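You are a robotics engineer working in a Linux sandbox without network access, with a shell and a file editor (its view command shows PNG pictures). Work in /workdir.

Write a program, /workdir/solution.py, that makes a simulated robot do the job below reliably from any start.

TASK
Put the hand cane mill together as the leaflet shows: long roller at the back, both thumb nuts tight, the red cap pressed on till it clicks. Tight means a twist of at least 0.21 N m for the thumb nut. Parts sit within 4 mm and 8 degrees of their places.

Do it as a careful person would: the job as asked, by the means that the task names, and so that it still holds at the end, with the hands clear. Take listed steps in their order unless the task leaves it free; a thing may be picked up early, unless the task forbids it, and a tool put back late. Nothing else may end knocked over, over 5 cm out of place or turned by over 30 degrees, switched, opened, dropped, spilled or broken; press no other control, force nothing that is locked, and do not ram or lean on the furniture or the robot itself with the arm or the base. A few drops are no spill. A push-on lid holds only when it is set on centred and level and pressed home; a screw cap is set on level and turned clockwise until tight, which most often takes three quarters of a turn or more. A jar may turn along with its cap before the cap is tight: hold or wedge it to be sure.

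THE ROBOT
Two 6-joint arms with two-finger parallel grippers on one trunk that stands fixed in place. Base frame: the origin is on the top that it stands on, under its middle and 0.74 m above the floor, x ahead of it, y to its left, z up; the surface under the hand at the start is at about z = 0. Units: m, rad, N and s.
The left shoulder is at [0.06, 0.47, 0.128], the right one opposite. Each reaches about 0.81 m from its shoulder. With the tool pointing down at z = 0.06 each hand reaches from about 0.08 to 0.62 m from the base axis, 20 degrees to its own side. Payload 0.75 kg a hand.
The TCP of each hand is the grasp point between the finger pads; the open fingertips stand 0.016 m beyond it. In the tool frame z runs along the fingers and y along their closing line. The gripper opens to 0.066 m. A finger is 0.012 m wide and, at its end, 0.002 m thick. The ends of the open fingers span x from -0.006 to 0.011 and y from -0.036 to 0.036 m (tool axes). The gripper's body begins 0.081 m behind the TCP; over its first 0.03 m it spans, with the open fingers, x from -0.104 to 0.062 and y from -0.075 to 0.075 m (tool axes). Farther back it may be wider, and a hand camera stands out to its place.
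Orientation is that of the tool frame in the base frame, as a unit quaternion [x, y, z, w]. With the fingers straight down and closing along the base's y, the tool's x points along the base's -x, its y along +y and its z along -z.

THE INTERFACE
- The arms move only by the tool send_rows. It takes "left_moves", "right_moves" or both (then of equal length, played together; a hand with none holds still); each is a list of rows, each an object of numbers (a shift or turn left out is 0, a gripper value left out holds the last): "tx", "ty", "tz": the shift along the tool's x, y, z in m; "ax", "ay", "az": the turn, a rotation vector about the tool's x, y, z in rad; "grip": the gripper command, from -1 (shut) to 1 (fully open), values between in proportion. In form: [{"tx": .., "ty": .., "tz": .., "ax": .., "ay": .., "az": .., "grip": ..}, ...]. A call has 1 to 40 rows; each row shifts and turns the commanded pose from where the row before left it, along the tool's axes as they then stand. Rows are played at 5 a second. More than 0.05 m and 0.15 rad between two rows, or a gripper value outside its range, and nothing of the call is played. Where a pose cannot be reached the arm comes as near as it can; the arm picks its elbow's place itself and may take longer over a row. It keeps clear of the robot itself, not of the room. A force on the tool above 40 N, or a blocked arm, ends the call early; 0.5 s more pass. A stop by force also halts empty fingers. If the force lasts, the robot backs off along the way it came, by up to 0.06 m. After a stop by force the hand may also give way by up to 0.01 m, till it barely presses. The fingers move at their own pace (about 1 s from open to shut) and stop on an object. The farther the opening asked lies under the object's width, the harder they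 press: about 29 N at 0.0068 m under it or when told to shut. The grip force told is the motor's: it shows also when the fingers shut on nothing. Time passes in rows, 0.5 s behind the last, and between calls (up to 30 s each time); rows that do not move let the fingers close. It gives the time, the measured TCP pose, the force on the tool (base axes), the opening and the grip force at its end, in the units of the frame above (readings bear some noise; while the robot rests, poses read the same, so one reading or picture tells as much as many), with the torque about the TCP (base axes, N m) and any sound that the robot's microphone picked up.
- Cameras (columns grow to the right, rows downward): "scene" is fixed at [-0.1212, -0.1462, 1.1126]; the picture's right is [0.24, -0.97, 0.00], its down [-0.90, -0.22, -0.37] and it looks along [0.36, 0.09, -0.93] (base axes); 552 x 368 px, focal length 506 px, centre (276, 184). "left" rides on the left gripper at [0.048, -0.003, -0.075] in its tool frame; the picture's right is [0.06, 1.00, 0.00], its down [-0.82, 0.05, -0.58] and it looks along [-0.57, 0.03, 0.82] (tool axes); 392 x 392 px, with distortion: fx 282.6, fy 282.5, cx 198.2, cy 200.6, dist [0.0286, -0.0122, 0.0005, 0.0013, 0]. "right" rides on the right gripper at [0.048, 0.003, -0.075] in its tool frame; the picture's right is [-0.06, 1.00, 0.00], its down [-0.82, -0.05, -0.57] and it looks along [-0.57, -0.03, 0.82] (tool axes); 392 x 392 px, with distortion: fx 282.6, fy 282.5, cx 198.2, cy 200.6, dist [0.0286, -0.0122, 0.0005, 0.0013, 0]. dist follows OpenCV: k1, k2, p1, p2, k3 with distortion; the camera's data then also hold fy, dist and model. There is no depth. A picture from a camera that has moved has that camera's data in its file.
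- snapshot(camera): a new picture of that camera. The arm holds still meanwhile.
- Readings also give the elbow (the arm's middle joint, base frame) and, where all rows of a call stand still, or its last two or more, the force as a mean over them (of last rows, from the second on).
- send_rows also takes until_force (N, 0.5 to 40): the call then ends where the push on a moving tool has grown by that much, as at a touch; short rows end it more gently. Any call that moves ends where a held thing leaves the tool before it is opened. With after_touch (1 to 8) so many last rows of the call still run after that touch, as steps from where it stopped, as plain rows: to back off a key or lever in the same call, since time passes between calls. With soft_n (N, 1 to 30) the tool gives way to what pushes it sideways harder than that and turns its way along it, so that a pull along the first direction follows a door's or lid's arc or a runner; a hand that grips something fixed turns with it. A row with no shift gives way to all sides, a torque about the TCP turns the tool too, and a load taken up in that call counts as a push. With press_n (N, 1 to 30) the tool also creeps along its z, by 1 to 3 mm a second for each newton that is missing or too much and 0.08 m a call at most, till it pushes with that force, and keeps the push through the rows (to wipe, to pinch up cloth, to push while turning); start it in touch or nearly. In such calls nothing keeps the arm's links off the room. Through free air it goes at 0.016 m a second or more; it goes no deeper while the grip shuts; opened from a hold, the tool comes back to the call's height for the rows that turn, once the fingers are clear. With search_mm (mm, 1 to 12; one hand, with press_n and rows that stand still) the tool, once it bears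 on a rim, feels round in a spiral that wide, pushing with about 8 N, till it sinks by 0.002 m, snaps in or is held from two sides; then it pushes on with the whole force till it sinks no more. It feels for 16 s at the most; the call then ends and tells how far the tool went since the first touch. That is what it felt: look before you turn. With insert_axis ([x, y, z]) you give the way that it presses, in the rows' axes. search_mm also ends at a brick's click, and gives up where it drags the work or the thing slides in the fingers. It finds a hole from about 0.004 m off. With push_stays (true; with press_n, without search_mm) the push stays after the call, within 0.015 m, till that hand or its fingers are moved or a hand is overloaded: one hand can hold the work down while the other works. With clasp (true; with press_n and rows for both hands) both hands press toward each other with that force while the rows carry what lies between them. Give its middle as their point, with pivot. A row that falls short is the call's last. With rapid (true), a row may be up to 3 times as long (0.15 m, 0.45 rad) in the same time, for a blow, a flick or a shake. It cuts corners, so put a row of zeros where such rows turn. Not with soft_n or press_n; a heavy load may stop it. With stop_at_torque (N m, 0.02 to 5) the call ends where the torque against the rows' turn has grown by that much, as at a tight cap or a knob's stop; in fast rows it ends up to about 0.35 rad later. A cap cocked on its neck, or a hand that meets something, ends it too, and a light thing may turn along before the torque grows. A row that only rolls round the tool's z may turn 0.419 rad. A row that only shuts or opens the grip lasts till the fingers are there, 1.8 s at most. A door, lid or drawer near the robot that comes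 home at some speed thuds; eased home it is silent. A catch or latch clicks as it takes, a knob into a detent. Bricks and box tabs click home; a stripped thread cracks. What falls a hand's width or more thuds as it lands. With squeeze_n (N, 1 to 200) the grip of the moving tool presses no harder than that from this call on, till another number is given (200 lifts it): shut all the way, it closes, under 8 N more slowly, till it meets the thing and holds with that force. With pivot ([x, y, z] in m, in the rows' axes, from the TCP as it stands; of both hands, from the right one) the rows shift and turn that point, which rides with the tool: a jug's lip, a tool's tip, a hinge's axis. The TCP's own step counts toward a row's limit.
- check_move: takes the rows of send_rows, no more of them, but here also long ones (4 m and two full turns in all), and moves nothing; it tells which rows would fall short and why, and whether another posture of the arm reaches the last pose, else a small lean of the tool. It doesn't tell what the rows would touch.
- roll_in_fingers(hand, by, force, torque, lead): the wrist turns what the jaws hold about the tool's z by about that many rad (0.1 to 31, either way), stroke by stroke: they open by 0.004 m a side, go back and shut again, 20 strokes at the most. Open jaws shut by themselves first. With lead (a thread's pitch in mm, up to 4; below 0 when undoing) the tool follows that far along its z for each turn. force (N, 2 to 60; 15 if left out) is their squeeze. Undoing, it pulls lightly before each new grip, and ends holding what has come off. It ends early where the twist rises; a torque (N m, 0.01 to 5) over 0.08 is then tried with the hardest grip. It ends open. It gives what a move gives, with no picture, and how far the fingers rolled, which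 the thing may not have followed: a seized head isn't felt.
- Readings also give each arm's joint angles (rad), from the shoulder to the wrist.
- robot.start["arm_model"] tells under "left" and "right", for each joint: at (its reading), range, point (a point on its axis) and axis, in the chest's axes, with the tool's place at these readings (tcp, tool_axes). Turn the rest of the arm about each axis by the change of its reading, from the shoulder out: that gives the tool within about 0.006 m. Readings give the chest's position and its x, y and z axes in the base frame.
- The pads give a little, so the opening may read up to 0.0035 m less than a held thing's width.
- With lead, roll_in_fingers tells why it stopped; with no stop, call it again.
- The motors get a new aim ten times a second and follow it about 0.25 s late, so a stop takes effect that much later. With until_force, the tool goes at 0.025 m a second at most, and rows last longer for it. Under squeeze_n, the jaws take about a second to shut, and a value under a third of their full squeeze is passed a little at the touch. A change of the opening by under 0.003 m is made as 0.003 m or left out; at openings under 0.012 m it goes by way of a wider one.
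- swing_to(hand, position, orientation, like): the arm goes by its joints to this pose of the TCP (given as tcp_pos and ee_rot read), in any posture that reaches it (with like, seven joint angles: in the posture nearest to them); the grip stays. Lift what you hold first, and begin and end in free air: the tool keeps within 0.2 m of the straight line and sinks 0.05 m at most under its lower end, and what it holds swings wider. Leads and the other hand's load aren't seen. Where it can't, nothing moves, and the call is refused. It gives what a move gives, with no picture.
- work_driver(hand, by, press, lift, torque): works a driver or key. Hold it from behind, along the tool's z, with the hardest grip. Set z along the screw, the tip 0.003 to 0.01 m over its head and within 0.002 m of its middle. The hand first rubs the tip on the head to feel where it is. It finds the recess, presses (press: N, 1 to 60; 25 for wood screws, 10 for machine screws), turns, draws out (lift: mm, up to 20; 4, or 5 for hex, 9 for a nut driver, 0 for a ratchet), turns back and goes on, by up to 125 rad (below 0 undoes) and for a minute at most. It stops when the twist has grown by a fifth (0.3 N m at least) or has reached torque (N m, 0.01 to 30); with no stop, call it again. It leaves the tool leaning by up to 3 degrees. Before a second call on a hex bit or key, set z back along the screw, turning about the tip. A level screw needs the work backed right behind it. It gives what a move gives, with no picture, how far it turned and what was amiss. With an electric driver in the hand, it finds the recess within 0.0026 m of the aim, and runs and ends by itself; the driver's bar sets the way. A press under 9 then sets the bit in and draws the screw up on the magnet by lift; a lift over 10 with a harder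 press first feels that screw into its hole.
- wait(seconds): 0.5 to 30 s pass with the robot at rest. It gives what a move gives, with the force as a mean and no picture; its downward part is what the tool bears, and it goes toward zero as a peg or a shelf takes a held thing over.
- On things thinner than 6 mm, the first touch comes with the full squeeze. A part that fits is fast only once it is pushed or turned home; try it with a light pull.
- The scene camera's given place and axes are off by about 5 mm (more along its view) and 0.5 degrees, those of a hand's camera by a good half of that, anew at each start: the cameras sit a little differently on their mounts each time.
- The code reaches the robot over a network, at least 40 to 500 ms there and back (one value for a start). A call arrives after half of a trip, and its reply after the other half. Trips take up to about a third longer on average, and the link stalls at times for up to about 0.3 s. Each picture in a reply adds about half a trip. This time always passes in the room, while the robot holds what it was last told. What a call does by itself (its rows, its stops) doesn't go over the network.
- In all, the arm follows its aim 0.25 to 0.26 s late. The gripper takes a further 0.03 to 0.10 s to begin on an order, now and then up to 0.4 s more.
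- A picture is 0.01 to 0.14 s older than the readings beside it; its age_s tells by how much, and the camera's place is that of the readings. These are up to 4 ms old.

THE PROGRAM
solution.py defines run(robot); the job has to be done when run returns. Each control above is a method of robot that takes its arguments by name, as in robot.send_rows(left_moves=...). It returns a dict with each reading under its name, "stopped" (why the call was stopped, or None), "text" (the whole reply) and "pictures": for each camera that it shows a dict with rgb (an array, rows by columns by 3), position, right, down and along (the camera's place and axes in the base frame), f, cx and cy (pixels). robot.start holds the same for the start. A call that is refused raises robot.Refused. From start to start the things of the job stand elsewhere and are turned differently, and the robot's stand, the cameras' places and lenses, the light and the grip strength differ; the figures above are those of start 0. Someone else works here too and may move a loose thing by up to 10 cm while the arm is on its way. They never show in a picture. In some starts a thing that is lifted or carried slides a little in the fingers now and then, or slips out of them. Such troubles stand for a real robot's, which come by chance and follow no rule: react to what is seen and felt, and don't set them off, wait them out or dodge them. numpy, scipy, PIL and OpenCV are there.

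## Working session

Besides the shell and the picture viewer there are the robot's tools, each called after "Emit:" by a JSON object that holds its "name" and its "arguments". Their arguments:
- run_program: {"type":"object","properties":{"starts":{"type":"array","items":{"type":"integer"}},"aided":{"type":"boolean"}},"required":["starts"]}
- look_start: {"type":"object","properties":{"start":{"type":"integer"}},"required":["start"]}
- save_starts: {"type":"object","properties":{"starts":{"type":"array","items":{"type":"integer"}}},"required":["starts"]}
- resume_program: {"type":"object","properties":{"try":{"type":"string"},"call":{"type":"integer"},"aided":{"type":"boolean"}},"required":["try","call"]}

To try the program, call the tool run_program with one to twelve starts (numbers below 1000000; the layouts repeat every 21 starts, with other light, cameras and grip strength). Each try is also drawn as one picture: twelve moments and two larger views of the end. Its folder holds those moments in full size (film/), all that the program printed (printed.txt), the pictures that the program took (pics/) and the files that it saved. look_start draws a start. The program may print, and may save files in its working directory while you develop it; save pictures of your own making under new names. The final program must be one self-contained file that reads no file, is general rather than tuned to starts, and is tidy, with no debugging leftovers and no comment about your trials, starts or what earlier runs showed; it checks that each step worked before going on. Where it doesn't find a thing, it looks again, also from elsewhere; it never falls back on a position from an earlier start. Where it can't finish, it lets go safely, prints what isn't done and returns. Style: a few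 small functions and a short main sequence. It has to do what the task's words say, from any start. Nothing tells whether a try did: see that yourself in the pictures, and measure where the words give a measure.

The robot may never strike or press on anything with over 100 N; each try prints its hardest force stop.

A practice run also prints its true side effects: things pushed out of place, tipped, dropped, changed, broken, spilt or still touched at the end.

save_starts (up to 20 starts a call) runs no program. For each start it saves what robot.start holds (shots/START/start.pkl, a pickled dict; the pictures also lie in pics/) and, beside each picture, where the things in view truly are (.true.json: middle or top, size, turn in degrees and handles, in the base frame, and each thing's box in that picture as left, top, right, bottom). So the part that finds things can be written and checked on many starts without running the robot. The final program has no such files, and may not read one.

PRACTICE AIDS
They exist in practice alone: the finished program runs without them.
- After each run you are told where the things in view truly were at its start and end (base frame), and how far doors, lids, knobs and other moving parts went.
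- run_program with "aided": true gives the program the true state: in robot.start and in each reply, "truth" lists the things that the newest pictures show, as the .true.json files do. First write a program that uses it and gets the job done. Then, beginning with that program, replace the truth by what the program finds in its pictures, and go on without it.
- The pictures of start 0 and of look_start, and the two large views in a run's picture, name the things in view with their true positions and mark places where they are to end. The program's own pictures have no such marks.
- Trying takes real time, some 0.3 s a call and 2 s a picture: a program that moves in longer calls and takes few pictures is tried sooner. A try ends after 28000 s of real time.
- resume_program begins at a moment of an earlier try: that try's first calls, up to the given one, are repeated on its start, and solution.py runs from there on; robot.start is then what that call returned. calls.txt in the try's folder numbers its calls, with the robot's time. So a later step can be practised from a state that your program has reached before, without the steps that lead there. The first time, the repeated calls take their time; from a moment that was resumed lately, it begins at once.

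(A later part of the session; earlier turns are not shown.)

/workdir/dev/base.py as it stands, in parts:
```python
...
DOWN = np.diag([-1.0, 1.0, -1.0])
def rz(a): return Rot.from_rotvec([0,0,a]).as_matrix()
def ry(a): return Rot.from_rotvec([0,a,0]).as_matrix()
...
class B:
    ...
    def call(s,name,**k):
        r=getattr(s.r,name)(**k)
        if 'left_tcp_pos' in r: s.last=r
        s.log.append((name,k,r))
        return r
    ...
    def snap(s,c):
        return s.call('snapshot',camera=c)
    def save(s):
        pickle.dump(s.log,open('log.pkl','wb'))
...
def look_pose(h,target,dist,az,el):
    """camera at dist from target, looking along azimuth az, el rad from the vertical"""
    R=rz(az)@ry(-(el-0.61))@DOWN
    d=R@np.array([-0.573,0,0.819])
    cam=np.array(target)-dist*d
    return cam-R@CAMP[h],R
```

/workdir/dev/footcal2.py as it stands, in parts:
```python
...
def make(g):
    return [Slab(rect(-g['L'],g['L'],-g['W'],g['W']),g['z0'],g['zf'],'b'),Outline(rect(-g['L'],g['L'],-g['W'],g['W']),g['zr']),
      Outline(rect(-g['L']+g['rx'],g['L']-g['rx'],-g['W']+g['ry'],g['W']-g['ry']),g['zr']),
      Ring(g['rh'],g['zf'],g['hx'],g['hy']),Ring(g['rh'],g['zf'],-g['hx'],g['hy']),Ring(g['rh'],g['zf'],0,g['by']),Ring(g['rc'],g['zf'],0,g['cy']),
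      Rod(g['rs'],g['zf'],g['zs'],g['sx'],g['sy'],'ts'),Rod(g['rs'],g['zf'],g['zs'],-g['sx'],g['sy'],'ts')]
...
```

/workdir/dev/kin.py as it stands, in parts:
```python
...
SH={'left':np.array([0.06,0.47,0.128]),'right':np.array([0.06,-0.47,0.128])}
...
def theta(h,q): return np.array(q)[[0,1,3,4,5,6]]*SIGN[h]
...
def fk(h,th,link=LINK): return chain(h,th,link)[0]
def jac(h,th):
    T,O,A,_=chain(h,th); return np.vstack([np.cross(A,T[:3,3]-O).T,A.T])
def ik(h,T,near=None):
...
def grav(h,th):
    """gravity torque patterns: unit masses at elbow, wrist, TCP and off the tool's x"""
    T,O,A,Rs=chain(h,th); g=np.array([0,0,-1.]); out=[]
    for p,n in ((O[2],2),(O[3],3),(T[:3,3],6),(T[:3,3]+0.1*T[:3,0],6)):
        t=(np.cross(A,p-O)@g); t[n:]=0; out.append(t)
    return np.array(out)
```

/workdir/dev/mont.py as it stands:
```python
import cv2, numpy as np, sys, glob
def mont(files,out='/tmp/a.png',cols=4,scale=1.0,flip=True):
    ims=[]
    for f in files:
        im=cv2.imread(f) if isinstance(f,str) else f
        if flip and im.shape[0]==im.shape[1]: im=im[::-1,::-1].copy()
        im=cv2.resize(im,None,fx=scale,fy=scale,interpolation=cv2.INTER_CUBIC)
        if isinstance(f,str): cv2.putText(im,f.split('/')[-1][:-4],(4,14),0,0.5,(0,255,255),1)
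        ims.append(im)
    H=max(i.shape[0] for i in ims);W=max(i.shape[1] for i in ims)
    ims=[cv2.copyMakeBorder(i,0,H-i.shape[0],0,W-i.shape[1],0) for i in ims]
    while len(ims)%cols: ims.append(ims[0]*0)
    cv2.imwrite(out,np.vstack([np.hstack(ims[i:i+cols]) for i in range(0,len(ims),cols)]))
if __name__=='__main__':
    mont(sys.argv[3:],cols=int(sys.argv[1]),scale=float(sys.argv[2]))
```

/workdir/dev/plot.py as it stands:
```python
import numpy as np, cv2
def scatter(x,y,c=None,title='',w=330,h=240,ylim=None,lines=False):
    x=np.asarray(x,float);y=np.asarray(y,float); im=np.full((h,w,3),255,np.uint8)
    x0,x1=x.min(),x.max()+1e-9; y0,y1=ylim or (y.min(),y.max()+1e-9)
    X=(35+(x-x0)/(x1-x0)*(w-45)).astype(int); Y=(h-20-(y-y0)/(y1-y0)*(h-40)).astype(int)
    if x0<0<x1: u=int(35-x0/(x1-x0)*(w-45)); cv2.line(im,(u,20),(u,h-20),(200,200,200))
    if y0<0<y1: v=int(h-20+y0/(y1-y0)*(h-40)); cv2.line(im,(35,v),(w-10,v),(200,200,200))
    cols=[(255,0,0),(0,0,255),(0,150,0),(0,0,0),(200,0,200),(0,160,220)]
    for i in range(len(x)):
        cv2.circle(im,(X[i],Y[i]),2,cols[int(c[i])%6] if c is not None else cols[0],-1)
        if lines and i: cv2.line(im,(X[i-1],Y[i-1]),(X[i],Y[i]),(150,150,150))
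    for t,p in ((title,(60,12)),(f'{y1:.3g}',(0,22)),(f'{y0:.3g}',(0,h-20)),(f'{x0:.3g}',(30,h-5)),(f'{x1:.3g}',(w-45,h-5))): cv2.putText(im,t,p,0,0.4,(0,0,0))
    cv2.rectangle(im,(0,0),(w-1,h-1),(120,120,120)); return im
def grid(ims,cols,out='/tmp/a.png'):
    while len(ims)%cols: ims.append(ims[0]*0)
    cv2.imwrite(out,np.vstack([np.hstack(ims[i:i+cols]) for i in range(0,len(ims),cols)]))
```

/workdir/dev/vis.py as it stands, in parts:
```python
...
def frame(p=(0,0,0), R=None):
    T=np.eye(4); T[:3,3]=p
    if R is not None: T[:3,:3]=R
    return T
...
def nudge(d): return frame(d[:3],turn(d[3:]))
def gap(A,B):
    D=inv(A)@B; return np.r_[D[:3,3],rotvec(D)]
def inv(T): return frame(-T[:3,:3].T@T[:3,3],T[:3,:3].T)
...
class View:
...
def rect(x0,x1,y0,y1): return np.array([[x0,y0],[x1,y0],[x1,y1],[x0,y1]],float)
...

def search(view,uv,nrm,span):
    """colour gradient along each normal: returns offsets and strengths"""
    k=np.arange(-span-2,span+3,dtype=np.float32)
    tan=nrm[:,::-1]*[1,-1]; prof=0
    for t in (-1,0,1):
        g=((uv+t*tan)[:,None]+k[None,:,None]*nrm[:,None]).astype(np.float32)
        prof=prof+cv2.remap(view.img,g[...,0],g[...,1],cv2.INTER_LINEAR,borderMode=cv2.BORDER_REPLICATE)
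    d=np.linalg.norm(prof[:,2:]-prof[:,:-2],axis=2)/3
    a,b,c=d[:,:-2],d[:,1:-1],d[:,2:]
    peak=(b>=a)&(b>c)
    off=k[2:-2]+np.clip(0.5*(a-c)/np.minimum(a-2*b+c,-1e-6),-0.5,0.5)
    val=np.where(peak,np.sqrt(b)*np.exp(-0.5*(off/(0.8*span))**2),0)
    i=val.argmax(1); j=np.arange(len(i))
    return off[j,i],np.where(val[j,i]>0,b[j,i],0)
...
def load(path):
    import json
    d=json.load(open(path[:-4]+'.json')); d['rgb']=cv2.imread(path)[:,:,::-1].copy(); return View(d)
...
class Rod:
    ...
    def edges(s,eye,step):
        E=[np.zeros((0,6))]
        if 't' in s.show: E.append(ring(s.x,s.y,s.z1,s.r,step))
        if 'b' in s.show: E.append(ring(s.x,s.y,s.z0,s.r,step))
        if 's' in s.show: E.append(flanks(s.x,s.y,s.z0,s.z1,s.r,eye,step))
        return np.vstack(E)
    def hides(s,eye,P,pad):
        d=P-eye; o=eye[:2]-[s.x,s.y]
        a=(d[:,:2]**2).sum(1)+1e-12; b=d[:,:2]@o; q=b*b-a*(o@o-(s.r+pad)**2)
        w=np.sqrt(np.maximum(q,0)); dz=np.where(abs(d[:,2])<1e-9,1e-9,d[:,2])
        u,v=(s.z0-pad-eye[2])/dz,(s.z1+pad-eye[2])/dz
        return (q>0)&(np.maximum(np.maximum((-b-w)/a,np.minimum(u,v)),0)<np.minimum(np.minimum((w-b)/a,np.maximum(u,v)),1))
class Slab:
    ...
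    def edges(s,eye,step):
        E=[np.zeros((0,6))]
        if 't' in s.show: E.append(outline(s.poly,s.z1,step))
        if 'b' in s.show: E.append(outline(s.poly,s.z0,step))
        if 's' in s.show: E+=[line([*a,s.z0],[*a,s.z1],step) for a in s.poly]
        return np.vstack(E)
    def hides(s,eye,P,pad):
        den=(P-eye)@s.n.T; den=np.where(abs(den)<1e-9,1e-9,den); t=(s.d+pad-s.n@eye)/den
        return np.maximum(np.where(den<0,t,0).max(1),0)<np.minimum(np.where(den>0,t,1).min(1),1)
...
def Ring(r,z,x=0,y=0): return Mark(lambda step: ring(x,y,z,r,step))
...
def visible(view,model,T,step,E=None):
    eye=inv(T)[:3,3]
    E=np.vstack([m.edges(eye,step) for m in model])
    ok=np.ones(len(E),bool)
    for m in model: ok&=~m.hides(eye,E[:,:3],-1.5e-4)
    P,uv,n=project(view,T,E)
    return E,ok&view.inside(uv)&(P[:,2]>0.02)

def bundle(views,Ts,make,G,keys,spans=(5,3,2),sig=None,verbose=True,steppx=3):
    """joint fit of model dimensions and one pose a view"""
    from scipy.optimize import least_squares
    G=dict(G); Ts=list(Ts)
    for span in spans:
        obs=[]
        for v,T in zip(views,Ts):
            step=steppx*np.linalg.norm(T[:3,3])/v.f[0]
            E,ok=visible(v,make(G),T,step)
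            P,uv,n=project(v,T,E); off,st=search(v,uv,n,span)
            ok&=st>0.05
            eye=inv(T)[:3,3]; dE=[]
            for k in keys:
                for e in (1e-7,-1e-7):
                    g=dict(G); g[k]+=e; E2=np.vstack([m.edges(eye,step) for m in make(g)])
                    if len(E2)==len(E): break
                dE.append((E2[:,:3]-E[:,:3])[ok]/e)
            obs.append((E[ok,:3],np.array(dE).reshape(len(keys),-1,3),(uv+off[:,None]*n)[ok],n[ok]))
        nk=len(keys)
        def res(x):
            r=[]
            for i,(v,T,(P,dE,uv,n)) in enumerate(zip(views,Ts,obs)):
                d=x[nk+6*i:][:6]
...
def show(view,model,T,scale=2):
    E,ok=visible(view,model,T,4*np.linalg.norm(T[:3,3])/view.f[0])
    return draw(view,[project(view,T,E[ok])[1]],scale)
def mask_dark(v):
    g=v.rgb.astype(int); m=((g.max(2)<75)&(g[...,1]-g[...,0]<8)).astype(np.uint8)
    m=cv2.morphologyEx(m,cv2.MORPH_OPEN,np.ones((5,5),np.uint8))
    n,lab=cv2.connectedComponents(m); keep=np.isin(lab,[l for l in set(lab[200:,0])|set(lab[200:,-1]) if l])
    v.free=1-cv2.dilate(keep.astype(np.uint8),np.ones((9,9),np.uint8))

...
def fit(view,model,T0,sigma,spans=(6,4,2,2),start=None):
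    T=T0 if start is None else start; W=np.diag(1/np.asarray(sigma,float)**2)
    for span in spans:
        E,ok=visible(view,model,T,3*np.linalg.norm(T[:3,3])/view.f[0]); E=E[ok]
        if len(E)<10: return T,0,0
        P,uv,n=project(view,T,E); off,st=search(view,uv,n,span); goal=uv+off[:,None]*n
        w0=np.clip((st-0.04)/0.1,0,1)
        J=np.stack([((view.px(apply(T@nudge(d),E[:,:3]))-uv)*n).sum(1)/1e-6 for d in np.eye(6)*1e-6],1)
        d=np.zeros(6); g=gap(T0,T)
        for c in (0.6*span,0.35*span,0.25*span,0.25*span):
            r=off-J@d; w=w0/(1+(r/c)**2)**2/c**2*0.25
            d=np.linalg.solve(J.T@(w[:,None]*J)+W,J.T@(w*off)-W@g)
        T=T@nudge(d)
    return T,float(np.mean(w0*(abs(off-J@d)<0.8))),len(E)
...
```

View /tmp/a.png

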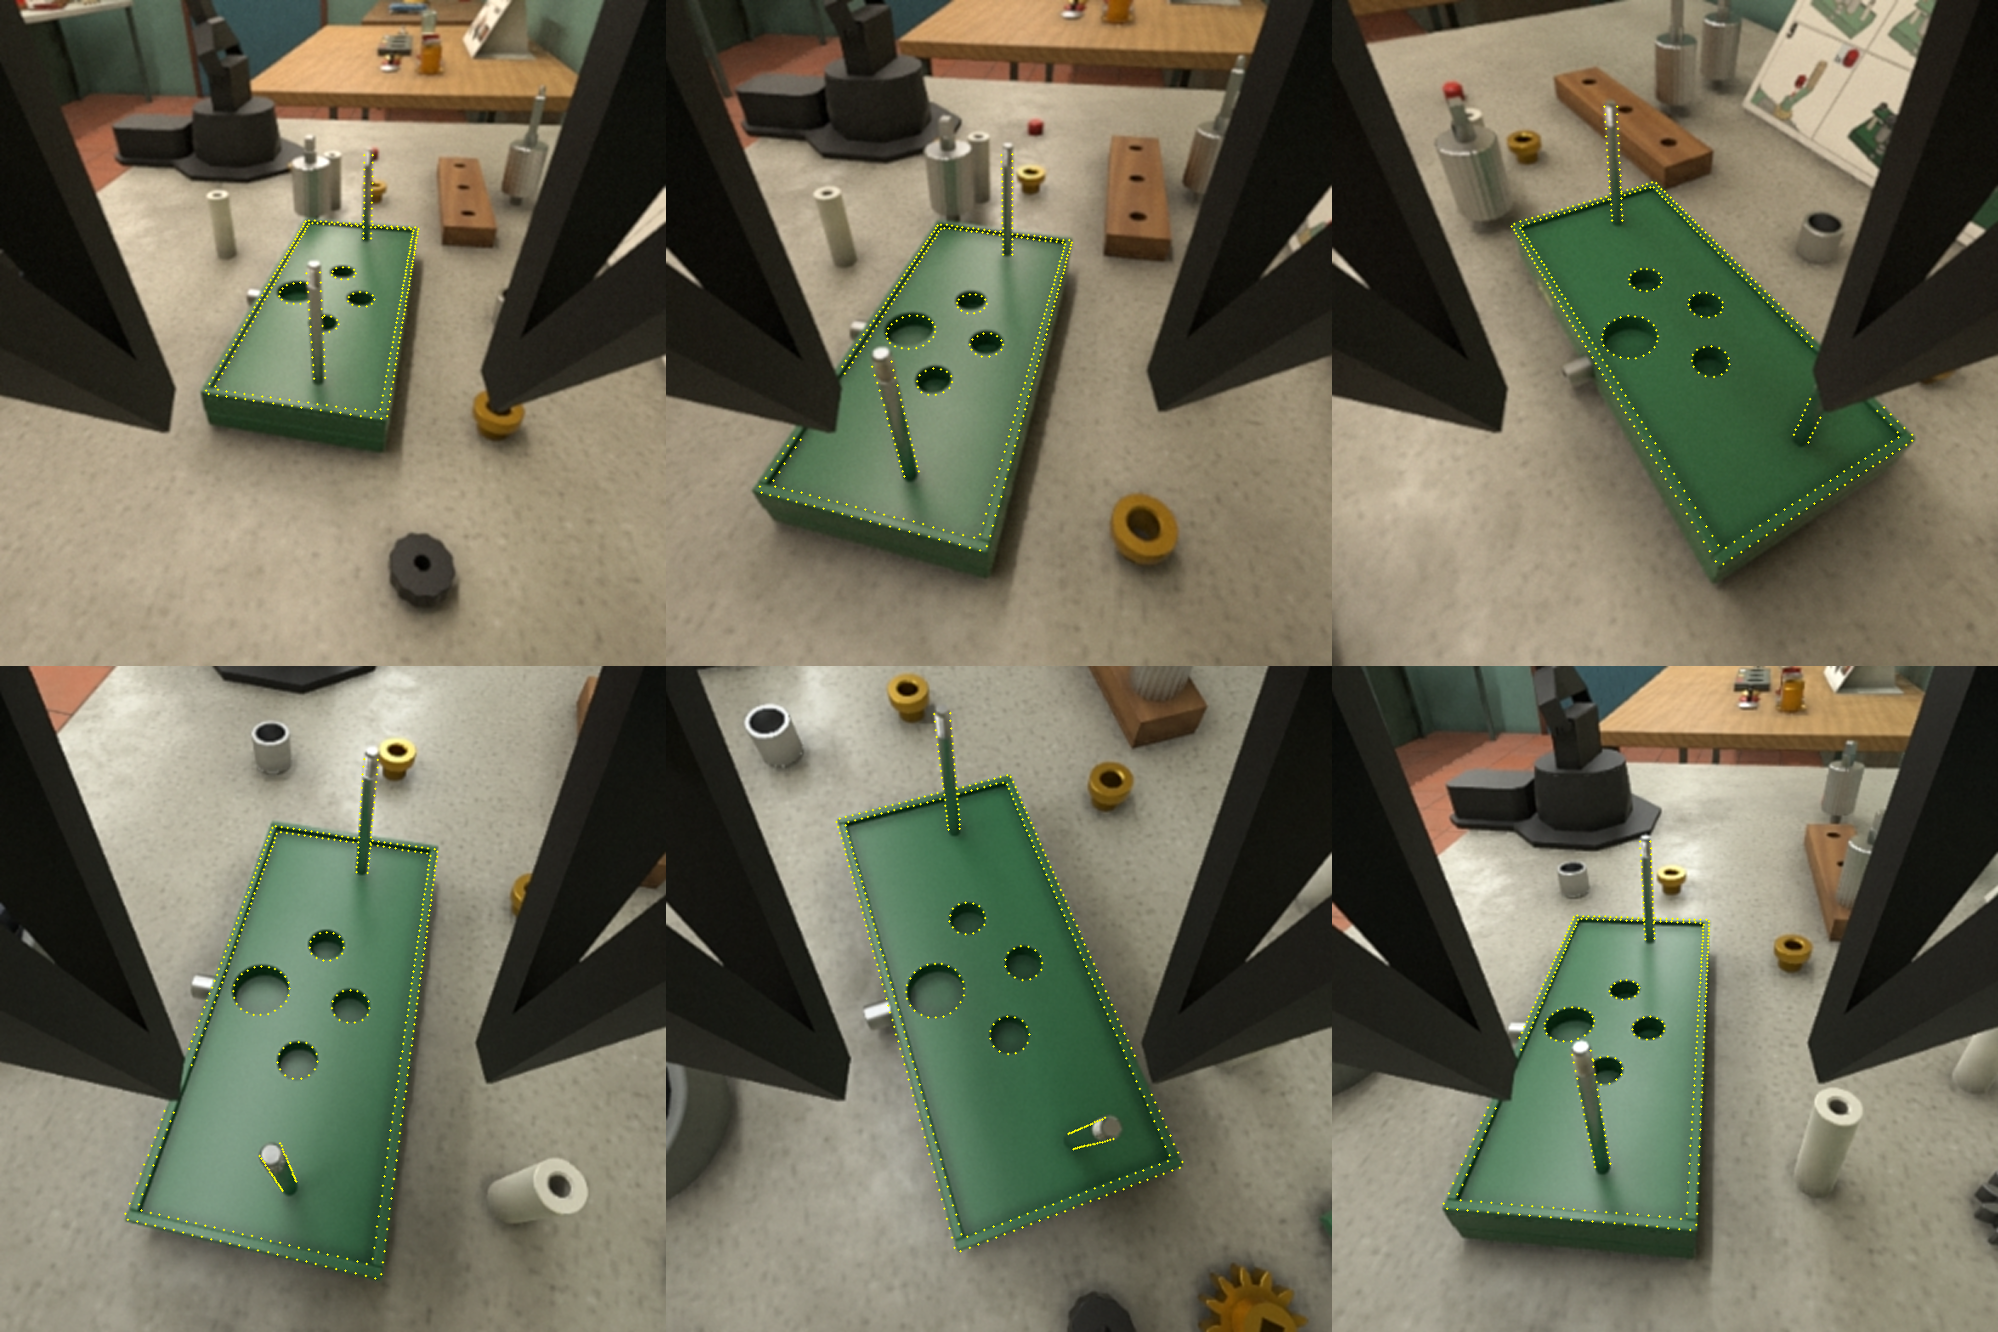

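```bash
cd /workdir/dev; python3 - <<'E'
import re
s=open('vis.py').read()
# edge rows: xyz, tangent, cue id ; tangent runs with the inside on its left as seen from the eye
s=s.replace('''def search(view,uv,nrm,span):''','''CUES=np.array([[0,0,0],[-.58,-.58,-.58],[.58,.58,.58],[-1,1.2,-.2],[.8,.4,-1.2],[1.2,-.8,-.4]],np.float32)
ANY,DARK,LIGHT,GREEN,BRASS,RED=range(6)
GAM=1.0
def search(view,uv,nrm,span,cue=None):
    k=np.arange(-span-2,span+3,dtype=np.float32)
    tan=nrm[:,::-1]*[1,-1]; prof=0
    if 'lin' not in view.__dict__: view.lin=((view.rgb/255.)**GAM).astype(np.float32)
    for t in (-1,0,1):
        g=((uv+t*tan)[:,None]+k[None,:,None]*nrm[:,None]).astype(np.float32)
        prof=prof+cv2.remap(view.lin,g[...,0],g[...,1],cv2.INTER_LINEAR,borderMode=cv2.BORDER_REPLICATE)/3
    D=(prof[:,2:]-prof[:,:-2])/(GAM*prof.mean((1,2))+0.1**GAM)[:,None,None]
    d=np.linalg.norm(D,axis=2)
    if cue is not None: d=np.where(cue[:,None]>0,np.maximum((D*CUES[cue][:,None]).sum(2),0),d)
    a,b,c=d[:,:-2],d[:,1:-1],d[:,2:]
    peak=(b>=a)&(b>c)
    off=k[2:-2]+np.clip(0.5*(a-c)/np.minimum(a-2*b+c,-1e-6),-0.5,0.5)
    val=np.where(peak,np.sqrt(b)*np.exp(-0.5*(off/(0.8*span))**2),0)
    i=val.argmax(1); j=np.arange(len(i))
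    return off[j,i],np.where(val[j,i]>0,b[j,i],0)
def search_old(view,uv,nrm,span):''')
s=s.replace("E=np.vstack([m.edges(eye,step) for m in model])","E=alledges(model,eye,step)")
s=s.replace("E2=np.vstack([m.edges(eye,step) for m in make(g)])","E2=alledges(make(g),eye,step)")
s=s.replace("search(v,uv,n,span)","search(v,uv,n,span,E[:,6].astype(int))").replace("off,st=search(view,uv,n,span);","off,st=search(view,uv,n,span,E[:,6].astype(int));")
s+='''
def alledges(model,eye,step):
    out=[]
    for m in model:
        E=m.edges(eye,step); cue=getattr(m,'cue',0); c=np.zeros(len(E))
        if cue and len(E):
            mid=E[:,:3].mean(0) if isinstance(m,Mark) else m.middle()
            side=np.cross(E[:,:3]-eye,E[:,3:6]); side/=np.linalg.norm(side,axis=1,keepdims=True)
            sg=np.sign(((mid-E[:,:3])*side).sum(1)); E[:,3:6]*=-sg[:,None]; c[:]=cue
            if not isinstance(m,Mark):
                sil=~m.hides(eye,eye+3*(E[:,:3]-1e-4*side*sg[:,None]-eye),0); c*=sil
                if 'o' in m.show: c[~sil]=-1
        out.append(np.c_[E,c][c>=0])
    return np.vstack(out)
Slab.middle=lambda s: np.r_[s.poly.mean(0),(s.z0+s.z1)/2]
Rod.middle=lambda s: np.array([s.x,s.y,(s.z0+s.z1)/2])
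def cued(m,c): m.cue=c; return m
def foot(g):
    return [cued(Slab(rect(-g['L'],g['L'],-g['W'],g['W']),g['z0'],g['zr'],'tbso'),GREEN),
      *[cued(Ring(r,g['zf'],x,y),DARK) for r,x,y in((g['rh'],g['hx'],g['hy']),(g['rh'],-g['hx'],g['hy']),(g['rh'],0,g['by']),(g['rc'],0,g['cy']))],
      Rod(g['rs'],g['zf'],.117,g['sx'],g['sy'],'s'),Rod(g['rs'],g['zf'],.117,-g['sx'],g['sy'],'s')]
GF=dict(L=.135,W=.0611,z0=0,zr=.0307,zf=.026,rh=.01125,rc=.0171,hx=.03985,hy=-.00036,by=.02268,cy=-.033,rs=.0039,sx=.1053,sy=.0113)
'''
s=s.replace("for m in model: ok&=~m.hides(eye,E[:,:3],-1.5e-4)","for m in model:\n        if 'o' not in getattr(m,'show',''): ok&=~m.hides(eye,E[:,:3],-1.5e-4)")
open('vis.py','w').write(s)
E
cat > an6.py <<'E'
import vis,sys
vis.GAM=float(sys.argv[1])
from kin import *
from mont import mont
import pickle
from scipy.optimize import least_squares
np.set_printoptions(precision=2,suppress=True,linewidth=200)
out=pickle.load(open('/tmp/an2.pkl','rb'))
V={}
for s in out:
    L=[l for l in pickle.load(open(f'../runs/006_start{s}/log.pkl','rb')) if l[0]=='snapshot']
    for l,d in zip(L,out[s]):
        v=View(l[2]['pictures'][d['h']]); mask_dark(v); d['v']=v
        d['Tco'],d['qual'],_=fit(v,foot(GF),d['Tco'],[.03,.03,.03,.1,.1,.1],(6,4,3,2))
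sub=[d for s in out for d in out[s][:46:8]]
G,_=bundle([d['v'] for d in sub],[d['Tco'] for d in sub],foot,GF,[k for k in GF if k not in('hx','zf')],spans=(2,2),verbose=False)
print({k:round(float(v)*1000,2) for k,v in G.items()})
mont([show(d['v'],foot(G),d['Tco']) for d in sub[3:9]],cols=3,scale=0.85)
for s,D in out.items():
  for d in D: d['Tco'],d['qual'],_=fit(d['v'],foot(G),d['Tco'],[.03,.03,.03,.1,.1,.1],(2,2)); del d['v']
  for h in('left','right'):
    DD=[d for d in D if d['h']==h][:23]
    for d in DD: d['th']=ik(d['h'],d['Tt'],theta(d['h'],d['q']))
    def res(x):
        r=[]
        for d in DD:
            e=gap(fk(h,d['th']+x[:6]),d['W']@nudge(x[12:18])@inv(d['Tco'])@inv(inv(d['Tt'])@d['Tc']@nudge(x[6:12])))
            r.append(e/[5e-4,5e-4,5e-4,3e-3,3e-3,3e-3])
        r.append(x/([.05]*6+[.003]*3+[.005]*3+[.0005,.0005,1e-5,1e-5,1e-5,.005]))
        return np.concatenate(r)
    o=least_squares(res,np.zeros(18),x_scale=0.01); x=o.x
    e=o.fun[:6*len(DD)].reshape(-1,6).std(0)*[.5,.5,.5,.17,.17,.17]
    print(s,h[0],'res',e,'off',np.degrees(x[:6]),'cam',x[6:9]*1000,np.degrees(x[9:12]),round(np.median([d['qual'] for d in DD]),2))
pickle.dump(out,open('/tmp/an6.pkl','wb'))
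E
export OMP_NUM_THREADS=1 OPENBLAS_NUM_THREADS=1; (python3 an6.py 2.2 > /tmp/o2 & python3 an6.py 1.0 > /tmp/o1; wait); cat /tmp/o1 /tmp/o2
```

```text
{'L': 134.87, 'W': 60.81, 'z0': -0.02, 'zr': 31.03, 'zf': 26.0, 'rh': 11.32, 'rc': 17.23, 'hx': 39.85, 'hy': -0.47, 'by': 22.53, 'cy': -32.93, 'rs': 3.82, 'sx': 104.99, 'sy': 11.14}
2 l res [0.5  0.38 0.66 0.12 0.17 0.05] off [ 2.15  0.13 -0.12 -3.81  2.14 -0.11] cam [ 1.42  2.03 -0.93] [ 0.02 -0.28 -0.23] 0.93
2 r res [0.62 0.48 1.75 0.16 0.28 0.13] off [ 0.26 -0.08  0.52 -1.08 -0.97  0.27] cam [ 0.62 -0.3  -0.58] [0.25 0.09 0.06] 0.92
10 l res [0.56 0.52 1.03 0.11 0.22 0.11] off [ 0.01 -0.26  0.33 -0.3  -1.09  0.56] cam [ 1.2  -0.95  4.07] [-0.02  0.17  0.11] 0.93
10 r res [0.36 0.42 1.07 0.15 0.18 0.07] off [ 0.04  0.02  0.13 -1.12  0.42  1.29] cam [ 0.64 -1.6   4.57] [-0.07 -0.   -0.  ] 0.94
4 l res [0.37 0.45 0.84 0.12 0.14 0.04] off [ 0.08  0.02  0.39  0.13 -0.01 -0.09] cam [ 1.51 -0.9   0.46] [-0.36  0.18  0.11] 0.92
4 r res [0.72 0.59 1.35 0.12 0.19 0.12] off [-0.5  -0.5   0.68  2.34 -2.17 -0.56] cam [ 0.22 -1.24  7.96] [0.2  0.1  0.06] 0.91
12 l res [0.66 0.85 1.18 0.13 0.25 0.15] off [ 0.37 -0.15  0.84 -0.31 -0.17  0.48] cam [ 1.93  1.67 -0.11] [-0.2  -0.04 -0.03] 0.93
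12 r res [0.59 0.38 1.27 0.14 0.25 0.1 ] off [-0.15 -0.16  0.75  1.04 -1.09  0.31] cam [ 1.34  1.24 -4.94] [ 0.34 -0.12 -0.1 ] 0.94
{'L': 135.0, 'W': 60.96, 'z0': -0.83, 'zr': 31.73, 'zf': 26.0, 'rh': 11.45, 'rc': 17.34, 'hx': 39.85, 'hy': -0.5, 'by': 22.53, 'cy': -33.0, 'rs': 3.94, 'sx': 105.25, 'sy': 11.36}
2 l res [0.57 0.61 0.85 0.16 0.18 0.1 ] off [ 2.12  0.15 -0.29 -3.76  2.3  -0.46] cam [ 1.67  2.82 -0.41] [ 0.24 -0.48 -0.37] 0.93
2 r res [0.63 0.55 2.55 0.19 0.36 0.11] off [ 0.18 -0.19  0.45 -1.04 -0.89  0.15] cam [-0.03  0.45  0.08] [0.51 0.22 0.16] 0.92
10 l res [0.48 0.5  0.85 0.13 0.2  0.08] off [ 0.03 -0.18  0.15 -0.29 -0.9   0.44] cam [ 1.64 -1.1   4.51] [0.04 0.03 0.  ] 0.93
10 r res [0.63 0.99 2.24 0.37 0.3  0.11] off [-0.03 -0.31  0.33 -1.11  0.21  1.3 ] cam [0.39 0.45 5.11] [0.47 0.15 0.12] 0.94
4 l res [0.39 0.75 0.89 0.19 0.16 0.07] off [ 0.09 -0.04  0.47  0.12 -0.14 -0.28] cam [1.91 1.18 0.92] [ 0.01  0.02 -0.  ] 0.91
4 r res [0.49 0.56 0.75 0.11 0.21 0.07] off [-0.34 -0.55  0.71  2.11 -2.11 -0.46] cam [-0.45 -0.84  7.85] [0.32 0.27 0.19] 0.91
12 l res [0.64 0.77 0.99 0.2  0.27 0.12] off [ 0.35 -0.1   0.58 -0.31  0.1   0.06] cam [1.69 1.6  0.59] [-0.09 -0.16 -0.13] 0.91
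12 r res [0.57 0.48 1.88 0.21 0.26 0.11] off [-0.25 -0.15  0.71  1.1  -1.09  0.23] cam [ 1.28  3.44 -5.84] [ 0.73 -0.08 -0.07] 0.92
```

```bash
cd /workdir; cat > solution.py <<'E'
import sys; sys.path.insert(0,'/workdir/dev')
from base import *
from kin import frame,turn,gap,inv,ik,fk,theta,rotvec
def run(robot):
    b=B(robot); rng=np.random.default_rng(2); cmd={}; data=[]
    def swing(h,T):
        b.call('swing_to',hand=h,position=list(map(float,T[:3,3])),orientation=list(map(float,Rot.from_matrix(T[:3,:3]).as_quat()))); cmd[h]=T
    def go(h,T,**k):
        A=cmd[h]; ta,tb=ik(h,A),ik(h,T); n=int(max(1,np.ceil(np.linalg.norm(gap(A,T)[:3])/0.03),np.ceil(abs(ta-tb).max()/0.07)))
        rows=[]
        for i in range(1,n+1):
            N=fk(h,ta+(tb-ta)*i/n); rows.append(dict(zip(('tx','ty','tz','ax','ay','az'),map(float,gap(A,N))),**k)); A=N
        for i in range(0,n,40): r=b.call('send_rows',**{h+'_moves':rows[i:i+40]})
        cmd[h]=T
        if r['stopped'] or 'out of reach' in r['text']: print(r['text']); swing(h,T)
        return r
    for h,s in(('left',1),('right',-1)): swing(h,frame([0.3,0.47*s,0.3],DOWN))
    for h,s in(('left',1),('right',-1)):
        for g in (1,0.5,0,-0.4,-0.8,-1,1):
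            b.call('send_rows',**{h+'_moves':[{'grip':g}]}); b.snap(h)
        n=0
        while n<22:
            az=rng.uniform(-0.7,0.5)*s; r=rng.uniform(0.2,0.7); 
            T=frame(SH[h]*[1,1,0]+[r*np.cos(az),r*np.sin(az),rng.uniform(0.22,0.35)],rz(az+rng.uniform(-.5,.5))@ry(-rng.choice([0,0,rng.uniform(-.4,1.3)]))@DOWN@rz(rng.uniform(-1.5,1.5)))
            th=ik(h,T)
            if th is None or th[2]<0.4 or th[4]>2.1 or th[4]<0.3 or abs(th[5])>2.5 or th[1]<-1.2 or abs(th[3])>1.2 or (T[0,3]>0.52 and abs(T[1,3])<0.4): continue
            n+=1
            for k in range(4):
                if k: th=th+rng.choice([-1,1],6)*0.035
                rr=go(h,fk(h,th)); rr2=b.call('wait',seconds=0.5) if k==0 else rr
                data.append((h,th,rr,rr2))
        go(h,frame([0.3,0.47*s,0.3],DOWN))
    pickle.dump(data,open('data.pkl','wb'))
    if robot.start['pictures']['scene']['f']>500:
        swing('right',frame([0.3,-0.05,0.22],rz(1.0)@DOWN))
        for yaw in (1.0,2.57,-0.57):
            swing('right',frame([0.3,-0.07,0.20],rz(yaw)@DOWN))
            p,R=look_pose('left',[0.3,-0.07,0.27],0.3,-1.15,1.57)
            swing('left',frame(p,R)); b.snap('left')
    b.save()
E
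```

```text
(no output)
```

Emit:
{"name": "run_program", "arguments": {"starts": [0,13,8]}}

```text
start 0: the program ran to its end; ended at 397 s after 262 calls; force stops 0; side effects: none; picture: runs/007_start0/film.png
truly, at the start (base frame, m): mill foot middle [0.211, -0.147, 0.061], turned -79.0 degrees; bush middle [0.204, 0.373, 0.011], turned -154.0 degrees; long roller middle [0.32, 0.213, 0.07], turned -108.0 degrees; bush middle [0.341, 0.033, 0.011], turned -166.0 degrees; short roller middle [0.407, 0.332, 0.052], turned -135.0 degrees; gear middle [0.41, -0.113, 0.008], turned -144.0 degrees; bush middle [0.213, 0.056, 0.011], turned -115.0 degrees; short roller middle [0.428, -0.056, 0.022], turned 0.0 degrees; gear middle [0.274, -0.5, 0.008], turned 49.0 degrees; spacer middle [0.191, 0.113, 0.034], turned 53.0 degrees; spacer middle [0.495, -0.164, 0.034], turned -107.0 degrees; strainer cup middle [0.305, 0.145, 0.015], turned 32.0 degrees; bearing plate middle [0.383, -0.403, 0.018], turned -81.0 degrees; crank middle [0.478, -0.345, 0.032], turned 88.0 degrees; thumb nut middle [0.166, -0.34, 0.008], turned 121.0 degrees; thumb nut middle [0.194, -0.453, 0.008], turned 106.0 degrees
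truly, at the end (base frame, m): mill foot middle [0.211, -0.147, 0.061], turned -79.0 degrees; bush middle [0.204, 0.373, 0.011], turned -154.0 degrees; long roller middle [0.32, 0.213, 0.07], turned -108.0 degrees; drive gear middle [0.188, -0.615, 0.012], turned 131.0 degrees; bush middle [0.341, 0.033, 0.011], turned -166.0 degrees; short roller middle [0.407, 0.332, 0.052], turned -135.0 degrees; gear middle [0.41, -0.113, 0.008], turned -144.0 degrees; bush middle [0.213, 0.056, 0.011], turned -115.0 degrees; short roller middle [0.428, -0.056, 0.022], turned 0.0 degrees; gear middle [0.274, -0.5, 0.008], turned 49.0 degrees; spacer middle [0.191, 0.113, 0.034], turned 53.0 degrees; spacer middle [0.495, -0.164, 0.034], turned -107.0 degrees; strainer cup middle [0.305, 0.145, 0.015], turned 32.0 degrees; bearing plate middle [0.383, -0.403, 0.018], turned -81.0 degrees; crank middle [0.478, -0.345, 0.032], turned 88.0 degrees; thumb nut middle [0.166, -0.34, 0.008], turned 121.0 degrees

start 13: the program ran to its end; ended at 388 s after 252 calls; force stops 0; side effects: none; picture: runs/007_start13/film.png
truly, at the start (base frame, m): mill foot middle [0.134, -0.182, 0.061], turned 9.0 degrees; bush middle [0.129, -0.014, 0.011], turned 124.0 degrees; long roller middle [0.522, 0.12, 0.022], turned 92.0 degrees; drive gear middle [0.34, -0.227, 0.012], turned 87.0 degrees; bush middle [0.2, 0.149, 0.011], turned 19.0 degrees; short roller middle [0.469, 0.311, 0.022], turned 177.0 degrees; gear middle [0.248, -0.364, 0.008], turned 100.0 degrees; bush middle [0.25, 0.236, 0.011], turned 120.0 degrees; short roller middle [0.273, 0.085, 0.052], turned -50.0 degrees; gear middle [0.216, -0.587, 0.008], turned 35.0 degrees; spacer middle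 [0.184, -0.001, 0.034], turned -38.0 degrees; spacer middle [0.117, 0.189, 0.034], turned -78.0 degrees; strainer cup middle [0.083, 0.141, 0.015], turned -12.0 degrees; bearing plate middle [0.373, -0.444, 0.018], turned -105.0 degrees; crank middle [0.183, -0.387, 0.032], turned -90.0 degrees; thumb nut middle [0.11, -0.342, 0.008], turned -102.0 degrees
truly, at the end (base frame, m): mill foot middle [0.134, -0.182, 0.061], turned 9.0 degrees; bush middle [0.129, -0.014, 0.011], turned 124.0 degrees; long roller middle [0.522, 0.12, 0.022], turned 92.0 degrees; drive gear middle [0.34, -0.227, 0.012], turned 87.0 degrees; bush middle [0.2, 0.149, 0.011], turned 19.0 degrees; short roller middle [0.469, 0.311, 0.022], turned 177.0 degrees; gear middle [0.248, -0.364, 0.008], turned 100.0 degrees; bush middle [0.25, 0.236, 0.011], turned 120.0 degrees; short roller middle [0.273, 0.085, 0.052], turned -50.0 degrees; spacer middle [0.184, -0.001, 0.034], turned -38.0 degrees; spacer middle [0.117, 0.189, 0.034], turned -78.0 degrees; strainer cup middle [0.083, 0.141, 0.015], turned -12.0 degrees; bearing plate middle [0.373, -0.444, 0.018], turned -105.0 degrees; crank middle [0.183, -0.387, 0.032], turned -90.0 degrees; thumb nut middle [0.11, -0.342, 0.008], turned -102.0 degrees; thumb nut middle [0.027, -0.333, 0.008], turned 13.0 degrees

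start 8: the program ran to its end; ended at 431 s after 252 calls; force stops 0; side effects: none; picture: runs/007_start8/film.png
truly, at the start (base frame, m): mill foot middle [0.223, -0.117, 0.061], turned -83.0 degrees; bush middle [0.493, 0.15, 0.011], turned 32.0 degrees; long roller middle [0.387, 0.179, 0.077], turned -90.0 degrees; drive gear middle [0.209, -0.336, 0.012], turned 172.0 degrees; bush middle [0.424, -0.083, 0.011], turned 100.0 degrees; short roller middle [0.329, 0.356, 0.052], turned -88.0 degrees; gear middle [0.358, -0.265, 0.008], turned -177.0 degrees; bush middle [0.257, 0.176, 0.011], turned 35.0 degrees; short roller middle [0.277, 0.092, 0.022], turned 90.0 degrees; spacer middle [0.378, -0.027, 0.034], turned 60.0 degrees; spacer middle [0.351, -0.1, 0.034], turned 105.0 degrees; strainer cup middle [0.262, 0.321, 0.015], turned -31.0 degrees; bearing plate middle [0.418, -0.441, 0.018], turned -92.0 degrees; crank middle [0.196, -0.495, 0.032], turned 79.0 degrees; thumb nut middle [0.28, -0.361, 0.008], turned 0.0 degrees; thumb nut middle [0.341, -0.328, 0.008], turned 180.0 degrees
truly, at the end (base frame, m): mill foot middle [0.223, -0.117, 0.061], turned -83.0 degrees; bush middle [0.493, 0.15, 0.011], turned 32.0 degrees; long roller middle [0.387, 0.179, 0.077], turned -90.0 degrees; drive gear middle [0.209, -0.336, 0.012], turned 172.0 degrees; bush middle [0.424, -0.083, 0.011], turned 100.0 degrees; short roller middle [0.329, 0.356, 0.052], turned -88.0 degrees; gear middle [0.358, -0.265, 0.008], turned -177.0 degrees; bush middle [0.257, 0.176, 0.011], turned 35.0 degrees; short roller middle [0.277, 0.092, 0.022], turned 90.0 degrees; gear middle [0.315, -0.521, 0.008], turned 10.0 degrees; spacer middle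 [0.378, -0.027, 0.034], turned 60.0 degrees; spacer middle [0.351, -0.1, 0.034], turned 105.0 degrees; strainer cup middle [0.262, 0.321, 0.015], turned -31.0 degrees; bearing plate middle [0.418, -0.441, 0.018], turned -92.0 degrees; crank middle [0.196, -0.495, 0.032], turned 79.0 degrees; thumb nut middle [0.28, -0.361, 0.008], turned 0.0 degrees
```

```bash
cd /workdir/dev; cat > an7.py <<'E'
from kin import *
from plot import *
import pickle
np.set_printoptions(precision=3,suppress=True,linewidth=200)
ims=[]
for s in (0,13,8):
  D=pickle.load(open(f'../runs/007_start{s}/data.pkl','rb'))
  for h in('left','right'):
    DD=[d for d in D if d[0]==h]
    c=np.array([d[1] for d in DD])
    q=np.array([ik(h,frame(d[3][h+'_tcp_pos'],Rot.from_quat(d[3][h+'_ee_rot']).as_matrix()),d[1]) for d in DD])
    q0=np.array([theta(h,d[2][h+'_joint angles']) for d in DD]);q1=np.array([theta(h,d[3][h+'_joint angles']) for d in DD])
    tau=np.array([jac(h,t).T@np.r_[d[3][h+'_contact_force'],d[3][h+'_torque']] for t,d in zip(q,DD)])
    e=c-q1; mv=np.sign(np.diff(c,axis=0,prepend=c[:1]))
    g=np.array([grav(h,t) for t in q]); G=g[:,0]*0.7+g[:,1]+0.5*g[:,2]
    if h=='left' and s==0: print('settle',(q1-q0)[::4].std(0),(q1-q).std(0))
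    for j in range(6):
        if (s,h) in((0,'left'),(0,'right'),(13,'left')): ims.append(scatter(G[1:,j] if 0<j<5 else c[1:,j],e[1:,j]*1000,(mv[1:,j]>0)+2*(np.arange(1,len(e))%4==0),f'{s}{h[0]} j{j+1} e',w=300,h=220))
    if (s,h)==(0,'left'):
        for j in range(6): ims.append(scatter(G[1:,j] if 0<j<5 else c[1:,j],tau[1:,j],(mv[1:,j]>0),f'{s}{h[0]} j{j+1} tau',w=300,h=220))
grid(ims,6,'/tmp/b.png')
E
python3 an7.py; cd ..; python3 dev/mont.py 5 1.0 $(ls runs/007_start0/pics/*left.png | tail -n +2)
```

```text
settle [0.001 0.002 0.002 0.002 0.002 0.002] [0.001 0.001 0.001 0.002 0.001 0.002]
```

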